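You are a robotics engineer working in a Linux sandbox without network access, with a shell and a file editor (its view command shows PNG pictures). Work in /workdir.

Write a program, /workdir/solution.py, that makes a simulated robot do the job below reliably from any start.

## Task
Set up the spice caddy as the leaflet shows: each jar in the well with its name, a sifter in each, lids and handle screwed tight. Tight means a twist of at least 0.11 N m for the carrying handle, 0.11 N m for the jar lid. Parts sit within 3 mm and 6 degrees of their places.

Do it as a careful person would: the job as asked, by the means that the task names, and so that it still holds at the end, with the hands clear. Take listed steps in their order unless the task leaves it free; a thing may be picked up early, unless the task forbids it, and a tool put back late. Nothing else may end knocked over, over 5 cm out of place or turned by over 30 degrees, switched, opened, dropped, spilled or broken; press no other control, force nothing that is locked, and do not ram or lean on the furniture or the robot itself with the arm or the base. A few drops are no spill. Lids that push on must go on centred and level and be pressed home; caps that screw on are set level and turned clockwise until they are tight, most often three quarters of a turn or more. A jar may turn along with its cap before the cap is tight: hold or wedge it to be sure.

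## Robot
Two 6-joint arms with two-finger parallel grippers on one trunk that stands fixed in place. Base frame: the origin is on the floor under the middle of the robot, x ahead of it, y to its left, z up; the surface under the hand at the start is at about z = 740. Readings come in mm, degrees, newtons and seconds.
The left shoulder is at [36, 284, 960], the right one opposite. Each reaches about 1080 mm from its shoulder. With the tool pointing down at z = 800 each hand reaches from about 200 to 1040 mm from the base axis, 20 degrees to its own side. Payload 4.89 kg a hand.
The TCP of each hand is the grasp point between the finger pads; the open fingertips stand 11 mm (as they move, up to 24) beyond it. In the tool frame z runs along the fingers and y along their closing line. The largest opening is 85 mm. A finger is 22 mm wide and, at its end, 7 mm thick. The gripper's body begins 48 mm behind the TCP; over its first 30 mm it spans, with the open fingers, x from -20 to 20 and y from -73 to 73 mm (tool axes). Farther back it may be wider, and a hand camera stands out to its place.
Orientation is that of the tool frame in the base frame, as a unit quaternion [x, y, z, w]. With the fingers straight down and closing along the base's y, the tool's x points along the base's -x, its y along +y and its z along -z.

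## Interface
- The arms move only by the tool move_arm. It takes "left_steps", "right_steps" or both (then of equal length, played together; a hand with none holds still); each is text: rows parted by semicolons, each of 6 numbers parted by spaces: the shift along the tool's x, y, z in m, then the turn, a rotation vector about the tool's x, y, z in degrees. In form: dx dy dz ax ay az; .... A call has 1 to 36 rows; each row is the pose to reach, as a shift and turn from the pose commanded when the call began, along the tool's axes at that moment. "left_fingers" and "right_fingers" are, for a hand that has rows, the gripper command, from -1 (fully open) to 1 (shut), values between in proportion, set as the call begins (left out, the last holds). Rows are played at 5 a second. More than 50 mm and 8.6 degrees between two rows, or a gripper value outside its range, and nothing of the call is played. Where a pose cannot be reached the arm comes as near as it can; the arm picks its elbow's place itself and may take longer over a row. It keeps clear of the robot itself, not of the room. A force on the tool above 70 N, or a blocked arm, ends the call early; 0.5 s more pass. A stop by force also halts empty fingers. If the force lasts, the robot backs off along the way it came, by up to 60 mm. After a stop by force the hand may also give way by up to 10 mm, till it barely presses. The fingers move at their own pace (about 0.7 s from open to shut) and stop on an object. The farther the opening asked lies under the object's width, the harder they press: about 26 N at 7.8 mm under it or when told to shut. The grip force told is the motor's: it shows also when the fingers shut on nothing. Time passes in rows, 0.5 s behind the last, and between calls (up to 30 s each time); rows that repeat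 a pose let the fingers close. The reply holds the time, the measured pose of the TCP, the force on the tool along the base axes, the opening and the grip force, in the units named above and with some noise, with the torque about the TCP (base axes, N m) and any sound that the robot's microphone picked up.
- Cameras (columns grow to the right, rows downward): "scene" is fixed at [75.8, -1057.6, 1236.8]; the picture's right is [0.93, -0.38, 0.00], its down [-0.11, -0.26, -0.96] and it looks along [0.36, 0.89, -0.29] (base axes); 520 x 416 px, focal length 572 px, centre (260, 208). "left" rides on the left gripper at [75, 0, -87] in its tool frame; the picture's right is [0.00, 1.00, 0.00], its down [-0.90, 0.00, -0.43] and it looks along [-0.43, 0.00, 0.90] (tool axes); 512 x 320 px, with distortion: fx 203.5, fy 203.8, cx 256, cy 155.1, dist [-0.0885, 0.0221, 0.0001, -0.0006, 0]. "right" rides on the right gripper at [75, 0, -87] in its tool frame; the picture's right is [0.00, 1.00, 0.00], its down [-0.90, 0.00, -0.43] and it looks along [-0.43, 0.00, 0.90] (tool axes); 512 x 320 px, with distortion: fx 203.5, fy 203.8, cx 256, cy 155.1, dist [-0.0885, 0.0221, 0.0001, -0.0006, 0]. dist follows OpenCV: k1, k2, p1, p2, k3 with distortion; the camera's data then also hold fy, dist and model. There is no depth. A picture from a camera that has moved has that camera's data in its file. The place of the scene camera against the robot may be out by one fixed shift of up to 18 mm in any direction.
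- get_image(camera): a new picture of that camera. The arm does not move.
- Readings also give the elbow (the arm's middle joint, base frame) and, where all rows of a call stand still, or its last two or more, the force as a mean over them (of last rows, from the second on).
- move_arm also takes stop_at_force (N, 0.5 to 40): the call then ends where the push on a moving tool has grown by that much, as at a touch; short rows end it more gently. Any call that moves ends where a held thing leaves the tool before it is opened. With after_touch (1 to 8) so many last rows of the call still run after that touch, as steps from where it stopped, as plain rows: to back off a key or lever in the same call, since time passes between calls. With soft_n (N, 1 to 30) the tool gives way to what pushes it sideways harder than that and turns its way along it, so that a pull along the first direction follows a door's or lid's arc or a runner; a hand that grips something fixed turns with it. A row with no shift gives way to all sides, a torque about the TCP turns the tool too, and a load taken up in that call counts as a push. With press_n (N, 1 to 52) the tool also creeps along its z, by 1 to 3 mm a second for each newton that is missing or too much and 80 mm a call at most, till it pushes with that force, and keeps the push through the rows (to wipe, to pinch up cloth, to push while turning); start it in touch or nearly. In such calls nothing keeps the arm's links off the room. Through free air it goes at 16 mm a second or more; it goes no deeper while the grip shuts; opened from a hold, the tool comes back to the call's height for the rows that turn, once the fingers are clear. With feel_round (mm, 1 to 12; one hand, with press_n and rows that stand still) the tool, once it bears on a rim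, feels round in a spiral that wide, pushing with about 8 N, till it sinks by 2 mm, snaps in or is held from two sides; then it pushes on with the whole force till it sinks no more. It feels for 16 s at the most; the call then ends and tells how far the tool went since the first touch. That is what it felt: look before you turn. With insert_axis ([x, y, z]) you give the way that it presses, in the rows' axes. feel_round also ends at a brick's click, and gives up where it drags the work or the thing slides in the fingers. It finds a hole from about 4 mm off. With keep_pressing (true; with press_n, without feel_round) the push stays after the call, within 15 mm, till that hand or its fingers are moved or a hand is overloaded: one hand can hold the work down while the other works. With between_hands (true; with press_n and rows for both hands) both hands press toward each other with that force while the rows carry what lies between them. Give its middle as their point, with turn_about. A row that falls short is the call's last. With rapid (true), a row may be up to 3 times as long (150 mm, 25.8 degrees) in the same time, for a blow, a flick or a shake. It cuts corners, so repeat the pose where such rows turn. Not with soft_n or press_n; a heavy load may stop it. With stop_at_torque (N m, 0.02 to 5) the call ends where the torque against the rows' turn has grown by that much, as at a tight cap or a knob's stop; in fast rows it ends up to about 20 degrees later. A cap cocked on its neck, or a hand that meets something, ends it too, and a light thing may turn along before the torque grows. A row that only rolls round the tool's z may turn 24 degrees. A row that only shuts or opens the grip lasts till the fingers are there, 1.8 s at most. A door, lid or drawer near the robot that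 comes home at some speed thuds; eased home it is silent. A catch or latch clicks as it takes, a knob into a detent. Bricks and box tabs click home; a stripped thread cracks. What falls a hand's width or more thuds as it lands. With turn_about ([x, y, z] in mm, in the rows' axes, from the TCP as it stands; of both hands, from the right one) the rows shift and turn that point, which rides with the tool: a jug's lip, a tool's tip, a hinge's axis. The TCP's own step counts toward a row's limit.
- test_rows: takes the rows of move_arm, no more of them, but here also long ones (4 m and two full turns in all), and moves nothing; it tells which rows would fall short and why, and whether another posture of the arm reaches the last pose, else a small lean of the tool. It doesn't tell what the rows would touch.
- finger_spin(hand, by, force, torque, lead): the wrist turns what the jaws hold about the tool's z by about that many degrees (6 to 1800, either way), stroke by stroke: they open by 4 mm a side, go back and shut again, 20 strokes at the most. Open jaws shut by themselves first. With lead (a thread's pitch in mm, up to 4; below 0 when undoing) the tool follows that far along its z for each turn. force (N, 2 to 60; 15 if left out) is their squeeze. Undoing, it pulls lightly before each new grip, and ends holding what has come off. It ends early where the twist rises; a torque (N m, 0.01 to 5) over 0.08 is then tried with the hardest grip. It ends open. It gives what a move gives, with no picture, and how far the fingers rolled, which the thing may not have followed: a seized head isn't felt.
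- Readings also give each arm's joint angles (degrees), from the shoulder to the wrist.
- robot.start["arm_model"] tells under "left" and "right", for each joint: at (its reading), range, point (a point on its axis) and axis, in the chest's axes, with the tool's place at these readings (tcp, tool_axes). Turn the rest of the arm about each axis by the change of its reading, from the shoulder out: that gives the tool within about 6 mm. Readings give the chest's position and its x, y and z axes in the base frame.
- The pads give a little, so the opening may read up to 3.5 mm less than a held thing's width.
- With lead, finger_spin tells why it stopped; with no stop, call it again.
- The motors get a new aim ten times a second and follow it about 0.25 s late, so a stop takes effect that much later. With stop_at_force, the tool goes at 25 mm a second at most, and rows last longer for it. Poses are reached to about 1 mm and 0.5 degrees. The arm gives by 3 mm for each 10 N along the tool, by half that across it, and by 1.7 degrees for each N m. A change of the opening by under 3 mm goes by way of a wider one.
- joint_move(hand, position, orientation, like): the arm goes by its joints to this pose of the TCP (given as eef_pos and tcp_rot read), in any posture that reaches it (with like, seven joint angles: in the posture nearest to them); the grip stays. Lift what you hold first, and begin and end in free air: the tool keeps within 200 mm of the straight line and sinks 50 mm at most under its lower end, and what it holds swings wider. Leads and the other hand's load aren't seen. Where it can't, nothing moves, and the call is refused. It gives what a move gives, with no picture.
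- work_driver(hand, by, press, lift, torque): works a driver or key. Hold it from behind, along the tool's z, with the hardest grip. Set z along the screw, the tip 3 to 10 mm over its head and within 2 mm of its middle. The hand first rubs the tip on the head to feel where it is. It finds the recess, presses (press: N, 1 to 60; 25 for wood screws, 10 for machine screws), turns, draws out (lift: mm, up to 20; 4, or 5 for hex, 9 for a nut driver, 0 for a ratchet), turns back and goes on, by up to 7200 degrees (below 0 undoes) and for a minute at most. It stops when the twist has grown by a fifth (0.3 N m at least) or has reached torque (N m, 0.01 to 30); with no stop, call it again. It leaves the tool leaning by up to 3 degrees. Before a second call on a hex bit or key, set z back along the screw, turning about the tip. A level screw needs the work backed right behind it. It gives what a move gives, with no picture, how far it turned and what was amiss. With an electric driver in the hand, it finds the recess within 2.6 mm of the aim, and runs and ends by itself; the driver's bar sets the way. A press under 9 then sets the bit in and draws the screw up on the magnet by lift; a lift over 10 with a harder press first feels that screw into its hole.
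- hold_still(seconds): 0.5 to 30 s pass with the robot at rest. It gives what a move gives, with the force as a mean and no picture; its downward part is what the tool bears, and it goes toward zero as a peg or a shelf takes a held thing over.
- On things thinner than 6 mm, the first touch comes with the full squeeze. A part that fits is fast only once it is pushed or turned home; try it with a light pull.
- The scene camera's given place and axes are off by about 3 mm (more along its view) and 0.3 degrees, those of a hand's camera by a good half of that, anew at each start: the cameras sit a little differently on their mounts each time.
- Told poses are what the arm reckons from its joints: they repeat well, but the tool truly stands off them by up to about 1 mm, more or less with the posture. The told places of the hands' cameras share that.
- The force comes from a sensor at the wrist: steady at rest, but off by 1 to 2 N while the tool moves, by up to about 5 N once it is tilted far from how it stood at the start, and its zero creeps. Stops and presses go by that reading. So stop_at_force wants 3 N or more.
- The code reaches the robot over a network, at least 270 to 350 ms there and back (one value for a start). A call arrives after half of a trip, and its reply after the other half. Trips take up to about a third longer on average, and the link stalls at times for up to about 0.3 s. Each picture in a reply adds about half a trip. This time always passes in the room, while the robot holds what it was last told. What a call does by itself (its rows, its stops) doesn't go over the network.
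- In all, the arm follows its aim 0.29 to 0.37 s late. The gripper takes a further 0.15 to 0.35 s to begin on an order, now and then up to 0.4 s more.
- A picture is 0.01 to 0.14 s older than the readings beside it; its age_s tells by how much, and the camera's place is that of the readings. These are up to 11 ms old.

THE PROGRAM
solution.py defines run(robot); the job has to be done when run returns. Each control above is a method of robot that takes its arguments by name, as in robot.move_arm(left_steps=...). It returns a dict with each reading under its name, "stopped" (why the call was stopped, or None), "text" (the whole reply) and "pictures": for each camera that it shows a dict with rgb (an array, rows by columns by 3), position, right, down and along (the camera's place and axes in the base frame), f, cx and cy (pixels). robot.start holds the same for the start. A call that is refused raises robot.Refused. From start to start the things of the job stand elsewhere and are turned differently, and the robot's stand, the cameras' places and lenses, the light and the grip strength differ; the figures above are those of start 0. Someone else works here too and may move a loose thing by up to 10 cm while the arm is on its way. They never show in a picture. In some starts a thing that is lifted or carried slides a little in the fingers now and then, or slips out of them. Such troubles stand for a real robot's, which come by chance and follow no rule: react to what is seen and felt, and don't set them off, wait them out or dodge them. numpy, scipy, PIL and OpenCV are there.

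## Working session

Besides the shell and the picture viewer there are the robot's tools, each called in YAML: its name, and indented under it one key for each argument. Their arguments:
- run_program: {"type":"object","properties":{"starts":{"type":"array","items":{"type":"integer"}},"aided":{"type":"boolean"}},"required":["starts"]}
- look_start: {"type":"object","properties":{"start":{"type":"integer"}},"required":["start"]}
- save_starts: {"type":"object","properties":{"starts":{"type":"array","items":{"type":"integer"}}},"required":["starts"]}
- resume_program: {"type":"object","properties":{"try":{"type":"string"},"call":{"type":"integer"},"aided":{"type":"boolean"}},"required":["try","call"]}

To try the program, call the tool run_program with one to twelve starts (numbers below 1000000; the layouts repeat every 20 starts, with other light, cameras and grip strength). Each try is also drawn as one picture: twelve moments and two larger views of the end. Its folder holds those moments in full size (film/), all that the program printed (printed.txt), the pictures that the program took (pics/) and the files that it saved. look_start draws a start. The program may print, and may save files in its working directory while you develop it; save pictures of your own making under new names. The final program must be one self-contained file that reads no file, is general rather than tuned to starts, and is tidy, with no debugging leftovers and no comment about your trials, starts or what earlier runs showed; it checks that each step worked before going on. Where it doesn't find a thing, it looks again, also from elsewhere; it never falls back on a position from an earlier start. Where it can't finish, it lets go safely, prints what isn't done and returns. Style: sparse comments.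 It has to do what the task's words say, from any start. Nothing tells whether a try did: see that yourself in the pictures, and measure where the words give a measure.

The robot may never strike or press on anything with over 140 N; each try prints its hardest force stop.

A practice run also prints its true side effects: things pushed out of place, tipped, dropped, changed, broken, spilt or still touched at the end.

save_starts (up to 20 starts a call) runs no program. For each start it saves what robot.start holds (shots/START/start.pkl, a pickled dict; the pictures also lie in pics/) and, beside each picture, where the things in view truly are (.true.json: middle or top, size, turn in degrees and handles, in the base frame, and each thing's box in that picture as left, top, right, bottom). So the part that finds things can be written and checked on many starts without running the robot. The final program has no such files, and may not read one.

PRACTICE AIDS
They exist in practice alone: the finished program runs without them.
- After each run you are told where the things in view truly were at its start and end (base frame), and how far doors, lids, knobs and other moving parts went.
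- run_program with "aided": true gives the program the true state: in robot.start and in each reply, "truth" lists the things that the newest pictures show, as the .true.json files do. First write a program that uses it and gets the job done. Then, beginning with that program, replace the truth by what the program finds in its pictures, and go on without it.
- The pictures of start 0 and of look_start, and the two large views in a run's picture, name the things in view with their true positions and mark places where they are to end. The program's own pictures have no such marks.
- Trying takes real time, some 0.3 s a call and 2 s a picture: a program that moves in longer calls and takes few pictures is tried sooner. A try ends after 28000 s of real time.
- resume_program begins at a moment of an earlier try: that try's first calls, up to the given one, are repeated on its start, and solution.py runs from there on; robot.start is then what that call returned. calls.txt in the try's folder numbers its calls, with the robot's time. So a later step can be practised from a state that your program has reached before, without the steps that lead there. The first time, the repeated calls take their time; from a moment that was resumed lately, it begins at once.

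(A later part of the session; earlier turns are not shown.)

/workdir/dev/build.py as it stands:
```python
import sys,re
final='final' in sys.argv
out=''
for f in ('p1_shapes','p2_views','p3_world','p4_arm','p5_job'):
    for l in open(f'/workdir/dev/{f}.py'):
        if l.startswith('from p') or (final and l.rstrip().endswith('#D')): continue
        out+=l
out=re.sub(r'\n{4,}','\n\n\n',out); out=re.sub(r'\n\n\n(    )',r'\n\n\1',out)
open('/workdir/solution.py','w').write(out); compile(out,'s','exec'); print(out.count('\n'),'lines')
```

```bash
cd /workdir/dev; wc -l p*.py build.py; cat p1_shapes.py p2_views.py
```

```text
  295 p1_shapes.py
  189 p2_views.py
  343 p3_world.py
  175 p4_arm.py
  567 p5_job.py
    9 build.py
 1578 total
"""Sets up the spice caddy in the leaflet's order: handle, jars, sifters, lids.

Lengths are in mm and angles in degrees. Poses are 4 x 4 matrices in the base frame.
"""
import copy
import functools
import itertools

import cv2
import numpy as np
from scipy.spatial.transform import Rotation

TABLE_Z = 740.0
BOARD_Z = 752.0
HANDS = ("left", "right")
UP = np.array([0.0, 0.0, 1.0])
DOWN = np.diag([-1.0, 1.0, -1.0])
WELLS = {"pepper": 126.0, "garlic": 52.0, "chives": -52.0, "paprika": -126.0}
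LABELS = {"pepper": "blue", "garlic": "yellow", "chives": "green", "paprika": "red"}
CONTENTS = {"pepper": "dark", "garlic": "pale", "chives": "green", "paprika": "red"}
DEBUG = {'clock': 0, 'shots': [], 'truth': None, 'on': False}  #D
np.set_printoptions(suppress=True, precision=1, linewidth=200, floatmode='fixed')  #D
def note(*a):  #D
    if DEBUG['on']: print('%5.0f' % DEBUG['clock'], *a, file=open('log.txt', 'a'))  #D


# ---------------------------------------------------------------- geometry

def unit(v):
    return v / (np.linalg.norm(v, axis=-1, keepdims=True) + 1e-12)


def turn(vector):
    return cv2.Rodrigues(np.radians(np.asarray(vector, float)))[0]


def turn_vector(matrix):
    return Rotation.from_matrix(matrix[:3, :3]).as_rotvec(degrees=True)


def heading(angle):
    return turn(UP * angle)[:, 0]


def bearing(v):
    return np.degrees(np.arctan2(v[1], v[0]))


def angle_between(a, b):
    return np.degrees(np.arccos(np.clip(unit(a) @ unit(b), -1, 1)))


def wrap(angle, period=360.0):
    return (angle + period / 2) % period - period / 2


def pose_of(position=(0, 0, 0), rotation=np.eye(3)):
    pose = np.eye(4)
    pose[:3, :3], pose[:3, 3] = rotation, position
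    return pose


def inverse(pose):
    return pose_of(-pose[:3, 3] @ pose[:3, :3], pose[:3, :3].T)


def shifted(pose, by):
    return pose_of(pose[:3, 3] + by, pose[:3, :3])


def mismatch(a, b):
    """How far two poses are apart, a degree counting as a millimetre."""
    return np.linalg.norm(a[:3, 3] - b[:3, 3]) + np.linalg.norm(turn_vector(a[:3, :3].T @ b[:3, :3]))


def apply(pose, points):
    return np.asarray(points) @ pose[:3, :3].T + pose[:3, 3]


def grid(*axes):
    return np.stack(np.meshgrid(*axes, indexing="ij"), -1).reshape(-1, len(axes)).astype(float)


class Solid:
    """A box, or a cylinder about its z axis."""

    def __init__(self, pose, half, is_round=False, colour=None):
        self.pose, self.half = pose, np.asarray(half, float)
        self.is_round, self.colour = is_round, colour

    def placed(self, pose):
        return Solid(pose @ self.pose, self.half, self.is_round, self.colour)

    def local(self, points):
        return (points - self.pose[:3, 3]) @ self.pose[:3, :3]

    def surface(self, step):
        counts = np.ceil(2 * self.half / step).astype(int) + 1
        points = grid(*(np.linspace(-1, 1, count) for count in counts))
        points = points[np.abs(points).max(1) > 0.999]
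        if self.is_round:
            points[:, :2] = unit(points[:, :2]) * np.abs(points[:, :2]).max(1, keepdims=True)
        return apply(self.pose, points * self.half)

    def distance(self, points):
        p = np.abs(self.local(points))
        if self.is_round:
            over = np.stack([np.hypot(p[:, 0], p[:, 1]), p[:, 2]], 1) - self.half[1:]
        else:
            over = p - self.half
        return np.linalg.norm(np.maximum(over, 0), axis=1) + np.minimum(over.max(1), 0)

    def entry(self, eye, points, grow=0.0):
        """The share of the way from eye to each point at which the solid is met, else inf."""
        start, half = self.local(eye), self.half + grow
        way = self.local(points) - start + 1e-9
        a, b = (-half - start) / way, (half - start) / way
        near, far = np.minimum(a, b).max(1), np.maximum(a, b).min(1)
        if self.is_round:
            square = (way[:, :2] ** 2).sum(1)
            middle = -(way[:, :2] @ start[:2]) / square
            spread = middle ** 2 - (start[:2] @ start[:2] - half[0] ** 2) / square
            spread = np.sqrt(np.maximum(spread, 0))
            near, far = np.maximum(near, middle - spread), np.minimum(far, middle + spread)
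        return np.where((near < far) & (far > 0), near, np.inf)


def box(x, y, z, colour=None):
    low, high = np.sort([x, y, z]).T
    return Solid(pose_of((low + high) / 2), (high - low) / 2, False, colour)


def cylinder(radius, z0, z1, colour=None):
    return Solid(pose_of(UP * (z0 + z1) / 2), (radius, radius, abs(z1 - z0) / 2), True, colour)


def link(a, b, width, thickness):
    """A bar between two (y, z) points."""
    a, b = np.r_[0.0, a], np.r_[0.0, b]
    axis = unit(b - a)
    rotation = np.stack([[1, 0, 0], np.cross(axis, [1, 0, 0]), axis], 1)
    half = (width / 2, thickness / 2, (np.linalg.norm(b - a) + thickness) / 2)
    return Solid(pose_of((a + b) / 2, rotation), half)


def hidden(solids, eye, points, grow):
    covered = np.zeros(len(points), bool)
    for solid in solids:
        covered |= solid.entry(eye, points, grow) < 1
    return covered


# ---------------------------------------------------------------- shapes
# An edge is a row of: point, tangent, direction toward its lighter side (zero if unknown).

def line(a, b, lighter=(0, 0, 0), step=3.0):
    a, b = np.asarray(a, float), np.asarray(b, float)
    count = max(int(np.linalg.norm(b - a) / step), 2)
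    points = np.linspace(a, b, count + 1)[1:-1]
    return np.hstack([points, np.tile(np.r_[unit(b - a), lighter], (len(points), 1))])


def loop(corners, step=3.0):
    return np.vstack([line(a, b, step=step) for a, b in zip(corners, np.roll(corners, 1, 0))])


def rectangle(x, y, z, half_x, half_y, step=3.0):
    signs = ((1, 1), (1, -1), (-1, -1), (-1, 1))
    return loop([(x + i * half_x, y + j * half_y, z) for i, j in signs], step)


def circle(radius, z, lighter=0, centre=(0, 0), count=40):
    angles = np.linspace(0, 2 * np.pi, count, endpoint=False)
    out = np.stack([np.cos(angles), np.sin(angles), 0 * angles], 1)
    return np.hstack([out * radius + (*centre, z), np.cross(UP, out), out * lighter])


def turned(edges, angle):
    return (edges.reshape(-1, 3) @ turn(UP * angle).T).reshape(edges.shape)


class Shape:
    """solids are what is seen, hull is what is touched. tone: the outside is lighter (1) or darker (-1)."""

    def __init__(self, solids, edges, hull=None, tone=0):
        self.solids, self.hull = solids, hull or solids
        self.edges, self.tone = np.vstack(edges), tone
        self.colours = tuple(sorted({solid.colour for solid in solids if solid.colour}))

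    def skin(self):
        return np.vstack([solid.surface(8) for solid in self.hull])

    def outline(self, eye):
        """The edges that show from a place in the shape's own frame."""
        edges = [self.edges]
        reach = np.hypot(eye[0], eye[1])
        for solid in self.solids:
            radius, _, half = solid.half
            if solid.is_round and reach > 1.3 * radius:
                for side in (-1, 1):
                    out = heading(bearing(eye) + side * np.degrees(np.arccos(radius / reach)))
                    middle = solid.pose[:3, 3] + out * radius
                    edges.append(line(middle - UP * half, middle + UP * half, out * self.tone))
        edges = np.vstack(edges)
        return edges[~hidden(self.solids, eye, edges[:, :3], -0.15)]


class HandleShape(Shape):
    def __init__(self):
        solids = [cylinder(16, 50, 70, "bamboo"), cylinder(6, -61, 45), cylinder(10, -75, -61)]
        super().__init__(solids, [circle(10, -75, count=24), circle(10, -61, count=24)], [cylinder(16, 45, 75)] + solids[1:])

    def outline(self, eye):
        """Adds the outline of the knob, whose rims are rounded."""
        sight = unit(UP * 60 - eye)
        side = unit(np.cross(sight, UP + 1e-6))
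        out = circle(1, 0, count=48)[:, :2] @ [side, np.cross(sight, side)]
        for _ in range(3):
            points = UP * (60 + 10 * np.sign(out[:, 2:])) + 11 * unit(out * (1, 1, 0)) + 5 * out
            sight = unit(points - eye)
            out = unit(out - sight * (out * sight).sum(1, keepdims=True))
        rest = super().outline(eye)
        rest = rest[~hidden([cylinder(14.5, 46.5, 73.5)], eye, rest[:, :3], 0)]
        return np.vstack([rest, np.hstack([points, np.cross(sight, out), 0 * out])])


def caddy_shape():
    """Its origin is the middle of the top face."""
    edges = [rectangle(0, 0, -1.5, 161.65, 39.65, 4)]
    solids = [box((-161.6, 161.6), (-39.6, 39.6), (-35, -1.5), "bamboo")]
    for spice, x in WELLS.items():
        edges.append(rectangle(x, 0, 0, 22.5, 22.5, 4))
        if LABELS[spice] != "yellow":
            edges.append(rectangle(x, -31.35, 0.4, 25.85, 5.15, 2.5))
        solids.append(box((x - 26, x + 26), (-37, -26), (-1, 0.3), LABELS[spice]))
        solids.append(box((x - 26, x + 26), (-39.7, -39), (-28.5, -6.5), LABELS[spice]))
    return Shape(solids, edges, [box((-162, 162), (-40, 40), (-35, 0)), cylinder(3, 0, 12)])


def jar_shape(spice):
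    solids = [box((-20, 20), (-20, 20), (-47, 26), CONTENTS[spice]), cylinder(14, 26, 33, CONTENTS[spice])]
    edges = [circle(17.5, 50, -1), circle(15, 50, 1), circle(14, 33, count=24)]
    side = np.vstack([loop([(22, -19, -15.5), (22, 19, -15.5), (22, 19, 18.5), (22, -19, 18.5)]),
                      line((20, -18, -47), (20, 18, -47)), line((20, -18, 26), (20, 18, 26)),
                      line((19.9, 19.9, -47), (19.9, 19.9, -15), step=6)])
    for angle in (0, 90, 180, 270):
        label = box((21, 22), (-19, 19), (-15.5, 18.5), LABELS[spice])
        solids.append(label.placed(pose_of(rotation=turn(UP * angle))))
        edges.append(turned(side, angle))
    return Shape(solids, edges, [box((-22, 22), (-22, 22), (-50, 31)), cylinder(17.5, 31, 50)])


def sifter_shape():
    edges = [circle(17.5, 7, -1), circle(17.5, -1, -1), circle(14.25, -7, -1, count=20)]
    return Shape([cylinder(17.5, -1, 7, "white"), cylinder(14.25, -7, -1, "white")], edges, tone=-1)


def lid_shape():
    return Shape([cylinder(22, -12, 12, "dark")], [circle(22, 12), circle(22, -12)])


def board_shape():
    return Shape([box((-140, 140), (-360, 360), (-12, 0))], [rectangle(0, 0, -0.5, 140, 360, 6)])


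def tip_depth(width):
    """How far the fingertips stand beyond the TCP at an opening."""
    return np.sqrt(57.15 ** 2 - (width / 2 - 5) ** 2) - 32.3


def pad_shape():
    """The outline of the open pads as the hand's camera sees it."""
    tip, edges = tip_depth(85), []
    for s in (-1, 1):
        edges += [line((10, 42.5 * s, tip - 2.7), (10, 49.5 * s, tip - 2.7), UP, 0.8)[1:-1],
                  line((8, 42.5 * s, tip), (-8, 42.5 * s, tip), (0, -s, 0), 2),
                  line((-11, 42.5 * s, tip - 5), (-11, 42.5 * s, tip - 37.5), (0, -s, 0), 2)]
    return Shape([], edges)


@functools.lru_cache(None)
def gripper_solids(width):
    half, tip = width / 2, tip_depth(width)
    swing = 41.1 - np.degrees(np.arcsin((half - 5) / 57.15))
    elbow = np.array([30.6, -83.1]) + (turn(UP * swing) @ [31.5, -4.1, 0])[:2]
    knuckle, heel = (half + 7.7, tip - 44.3), (half + 25.6, tip - 50.8)
    solids = [box((-20, 20), (-40, 40), (-100, -68)), box((-38, 38), (-36, 36), (-100, -80)),
              cylinder(40, -190, -100), box((-55, -28), (-20, 20), (-120, -83))]
    for s in (-1, 1):
        solids += [box((-11, 11), (half * s, (half + 7) * s), (tip - 37.5, tip)),
                   box((-8, 8), ((half + 7) * s, (half + 14) * s), (tip - 44, tip - 6))]
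        for a, b, size in (((12.7, -76.6), knuckle, 39), (knuckle, heel, 27), (heel, elbow, 27), (elbow, (30.6, -83.1), 27)):
            solids.append(link((a[0] * s, a[1]), (b[0] * s, b[1]), size, 12))
    return solids
from p1_shapes import *  #D


# ---------------------------------------------------------------- pictures

NOMINAL_MOUNT = pose_of((75, 0, -87), np.stack([[0, 1, 0], [-0.9029, 0, -0.4299], [-0.4299, 0, 0.9029]], 1))

PALM_ROW = 276
NARROW = (3, 3, 2, 2, 1.5, 1.2, 1, 1)
# Name, weight, middle and spread of (warmth, greenness, lightness), in logs, against the table's wood.
COLOURS = (
    ("wood", 1.63, (0.04, 0.01, -0.50), (0.059, 0.043, 0.40)),
    ("wood", 2.46, (-0.01, -0.06, -0.03), (0.050, 0.014, 0.14)),
    ("wood", 1.91, (0.02, 0.02, 0.10), (0.042, 0.015, 0.15)),
    ("bamboo", 0.45, (0.43, 0.24, -0.45), (0.150, 0.080, 0.32)),
    ("bamboo", 0.29, (0.32, 0.23, 0.21), (0.047, 0.033, 0.17)),
    ("bamboo", 0.26, (0.20, 0.20, 0.46), (0.074, 0.048, 0.11)),
    ("pale", 0.32, (0.15, 0.16, -0.45), (0.129, 0.065, 0.21)),
    ("pale", 0.68, (-0.06, 0.14, 0.41), (0.116, 0.067, 0.20)),
    ("dark", 0.32, (-0.13, -0.04, -1.08), (0.171, 0.055, 0.38)),
    ("dark", 0.68, (-0.34, -0.03, -0.27), (0.059, 0.016, 0.31)),
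    ("white", 0.41, (-0.34, 0.01, 0.19), (0.043, 0.018, 0.36)),
    ("white", 0.59, (-0.38, 0.00, 0.76), (0.041, 0.016, 0.10)),
    ("red", 0.61, (0.43, -0.48, -0.57), (0.262, 0.192, 0.43)),
    ("red", 0.39, (0.56, -0.66, 0.06), (0.059, 0.126, 0.10)),
    ("green", 0.71, (-0.10, 0.64, -0.53), (0.130, 0.270, 0.42)),
    ("green", 0.29, (-0.22, 0.95, 0.08), (0.061, 0.094, 0.10)),
    ("blue", 1.00, (-0.95, -0.19, -0.38), (0.200, 0.035, 0.49)),
    ("yellow", 0.49, (1.21, 0.99, -0.75), (0.162, 0.136, 0.21)),
    ("yellow", 0.51, (0.73, 0.72, 0.13), (0.195, 0.125, 0.43)),
)


def colour_features(image):
    red, green, blue = cv2.split(np.log(cv2.GaussianBlur(np.asarray(image, np.float32), (0, 0), 0.7) + 6))
    return np.stack([red - blue, 2 * green - red - blue, (red + green + blue) / 3])


class View:
    """A picture of a hand's camera. The camera's axes are right, down and along."""

    def __init__(self, picture, width, mount=NOMINAL_MOUNT, wood=None):
        self.image = np.asarray(picture["rgb"], np.float32)
        axes = np.stack([picture[name] for name in ("right", "down", "along")], 1)
        self.tool = pose_of(picture["position"], turn(turn_vector(axes))) @ inverse(NOMINAL_MOUNT)
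        self.pose = self.tool @ mount
        self.focal = np.array([picture["f"], picture.get("fy", picture["f"])])
        self.centre = np.array([picture["cx"], picture["cy"]]) - 0.5
        self.distortion = picture.get("dist", np.zeros(5))
        self.wood, self.masks = wood, None
        self.blockers = [solid.placed(self.tool) for solid in gripper_solids(round(width))]

    @property
    def eye(self):
        return self.pose[:3, 3]

    def colours(self):
        """For each colour, how likely each pixel is of it."""
        features, odds = colour_features(self.image), {}
        for name, weight, middle, spread in COLOURS:
            far = sum(((f - float(w + m)) / s) ** 2 for f, w, m, s in zip(features, self.wood, middle, spread))
            odds[name] = odds.get(name, 1e-6) + float(weight / np.prod(spread)) * (1 + far / 12) ** -8
        total = sum(odds.values())
        return {name: (255 * part / total).astype(np.uint8) for name, part in odds.items()}

    def rays(self):
        """The lines of sight of the picture at half its size."""
        rows, columns = self.image.shape[:2]
        pixels = (grid(np.arange(0.5, rows, 2), np.arange(0.5, columns, 2))[:, ::-1] - self.centre) / self.focal
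        flat = cv2.undistortPoints(pixels[:, None].copy(), np.eye(3), np.asarray(self.distortion))[:, 0]
        return (unit(np.column_stack([flat, np.ones(len(flat))])) @ self.pose[:3, :3].T).astype(np.float32)

    def cover(self, solids, grow=2.0):
        """The pixels whose lines of sight meet any of the solids above the table."""
        met = np.zeros(len(self.rays), bool)
        for solid in solids:
            way = solid.pose[:3, 3] - self.eye
            clear = way @ way - np.sum((solid.half + grow) ** 2)
            near = ~met & (self.rays @ way.astype(np.float32) > (np.sqrt(clear) if clear > 0 else -np.inf))
            if near.any():
                rays = self.rays[near]
                ends = self.eye + rays * (self.eye[2] - TABLE_Z + 5) / np.maximum(-rays[:, 2:], 0.05)
                met[near] = solid.entry(self.eye, ends, grow) < 1
        return met.reshape(len(self.image) // 2, -1).repeat(2, 0).repeat(2, 1)

    def free(self):
        free = ~self.cover(self.blockers)
        free[PALM_ROW:] = False
        return free

    def project(self, points):
        p = (points - self.eye) @ self.pose[:3, :3]
        depth = np.maximum(p[..., 2], 1e-3)
        x, y = np.clip(p[..., 0] / depth, -3, 3), np.clip(p[..., 1] / depth, -3, 3)
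        k1, k2, p1, p2 = self.distortion[:4]
        r = x * x + y * y
        gain = 1 + k1 * r + k2 * r * r
        bent = [x * gain + 2 * p1 * x * y + p2 * (r + 2 * x * x), y * gain + p1 * (r + 2 * y * y) + 2 * p2 * x * y]
        return np.stack(bent, -1) * self.focal + self.centre

    def shows(self, points, solids=(), grow=2.0):
        pixels = self.project(points)
        inside = ((pixels > 3) & (pixels < (self.image.shape[1] - 4, PALM_ROW))).all(1)
        inside[inside] = ~hidden([*self.blockers, *solids], self.eye, points[inside], grow)
        return inside


def sample(image, pixels, border=cv2.BORDER_REPLICATE):
    return cv2.remap(image, pixels.astype(np.float32), None, cv2.INTER_LINEAR, borderMode=border)


def visible_edges(shape, pose, view, others):
    edges = shape.outline(apply(inverse(pose), view.eye))
    return edges[view.shows(apply(pose, edges[:, :3]), others)]


def edge_profiles(view, pose, edges, offsets):
    """The contrast at offsets (pixels) across each edge, and the edges' normals in the picture."""
    points = apply(pose, edges[:, :3])
    pixels = view.project(points)
    tangent = unit(view.project(points + 0.1 * edges[:, 3:6] @ pose[:3, :3].T) - pixels)
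    normal = tangent[:, ::-1] * (1, -1)
    lighter = np.sign(((view.project(points + 0.1 * edges[:, 6:] @ pose[:3, :3].T) - pixels) * normal).sum(1))
    places = pixels[:, None] + offsets[:, None] * normal[:, None]
    before, after = (sum(sample(view.image, places + (side * normal + along * tangent)[:, None])
                         for along in (-1, 0, 1)) / 3 for side in (-0.7, 0.7))
    change, level = after - before, (after + before) / 2 + 12
    brightness = (change * unit(level)).sum(2)
    tint = np.linalg.norm(change - brightness[..., None] * unit(level), axis=2)
    contrast = np.hypot(brightness, 2.5 * tint) / np.linalg.norm(level.mean(1), axis=1)[:, None]
    contrast[change[..., 2] * lighter[:, None] < 0] = 0
    return contrast, normal


def match_edges(view, pose, edges, spread):
    """For each edge: its distance (pixels) to the likeliest one in the picture, a weight and the normal."""
    offsets = np.arange(-np.ceil(2 * spread + 1), np.ceil(2 * spread + 1) + 0.1, 0.5)
    contrast, normal = edge_profiles(view, pose, edges, offsets)
    left, middle, right = contrast[:, :-2], contrast[:, 1:-1], contrast[:, 2:]
    merit = middle * ((middle >= left) & (middle > right)) * np.exp(-0.5 * (offsets[1:-1] / spread) ** 2)
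    best = np.arange(len(edges)), merit.argmax(1)
    a, b, c = left[best], middle[best], right[best]
    gap = offsets[best[1] + 1] + 0.25 * np.clip((c - a) / np.maximum(2 * b - a - c, 1e-6), -1, 1)
    return gap, (merit[best] > 0) * b ** 2 / (b ** 2 + 0.15 ** 2), normal


def fit(shape, pose, views, freedom, others=(), axes=np.eye(3), spreads=NARROW):
    """Moves a pose until the shape's edges lie on those of the pictures.

    freedom holds the expected errors of the pose along and about the given axes.
    Returns the pose, the share of edges that agree and the number of edges in sight.
    """
    stiffness = np.diag(1 / np.square(freedom))
    moved, agree = np.zeros(6), np.zeros(0)
    for number, spread in enumerate(spreads):
        if number % 4 == 0:
            seen = [(view, visible_edges(shape, pose, view, others)) for view in views]
            seen = [(view, edges) for view, edges in seen if len(edges) > 3]
        if not seen:
            return pose, 0.0, 0
        rows = []
        for view, edges in seen:
            gap, weight, normal = match_edges(view, pose, edges, spread)
            points = apply(pose, edges[:, :3])
            slope = ((view.project(points[:, None] + 0.1 * np.eye(3)) - view.project(points)[:, None])
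                     * normal[:, None]).sum(2) / 0.1
            across = np.linalg.norm(np.cross(unit(points - view.eye), edges[:, 3:6] @ pose[:3, :3].T), axis=1)
            lever = np.radians(np.cross(points - pose[:3, 3], slope))
            rows.append(np.column_stack([slope @ axes, lever @ axes, gap, weight * across, across]))
        rows = np.vstack(rows)
        slope, gap, weight, step = rows[:, :6], rows[:, 6], rows[:, 7], np.zeros(6)
        for _ in range(4):
            trust = weight / (1 + ((gap - slope @ step) / (0.7 * spread)) ** 2) ** 2
            step = np.linalg.solve(slope.T * trust @ slope + stiffness, slope.T * trust @ gap - stiffness @ moved)
        moved += step
        pose = pose_of(pose[:3, 3] + axes @ step[:3], turn(axes @ step[3:]) @ pose[:3, :3])
        agree = weight * np.exp(-0.5 * ((gap - slope @ step) / 0.8) ** 2)
    return pose, agree.sum() / rows[:, 8].sum(), len(agree)


def calibrate(pictures):
    """A camera's pose on its hand, from the open finger pads, and the colour it gives the table."""
    view = View(dict(pictures[0], rgb=np.mean([p["rgb"] for p in pictures], 0)), 85)
    view.pose, view.blockers = NOMINAL_MOUNT, []
    pads = fit(pad_shape(), np.eye(4), [view], (3, 3, 3, 0.2, 0.02, 0.2))[0]
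    above_fingers = np.vstack([p["rgb"][:len(p["rgb"]) * 11 // 20] for p in pictures])
    return inverse(pads) @ NOMINAL_MOUNT, np.median(colour_features(above_fingers), (1, 2))
```

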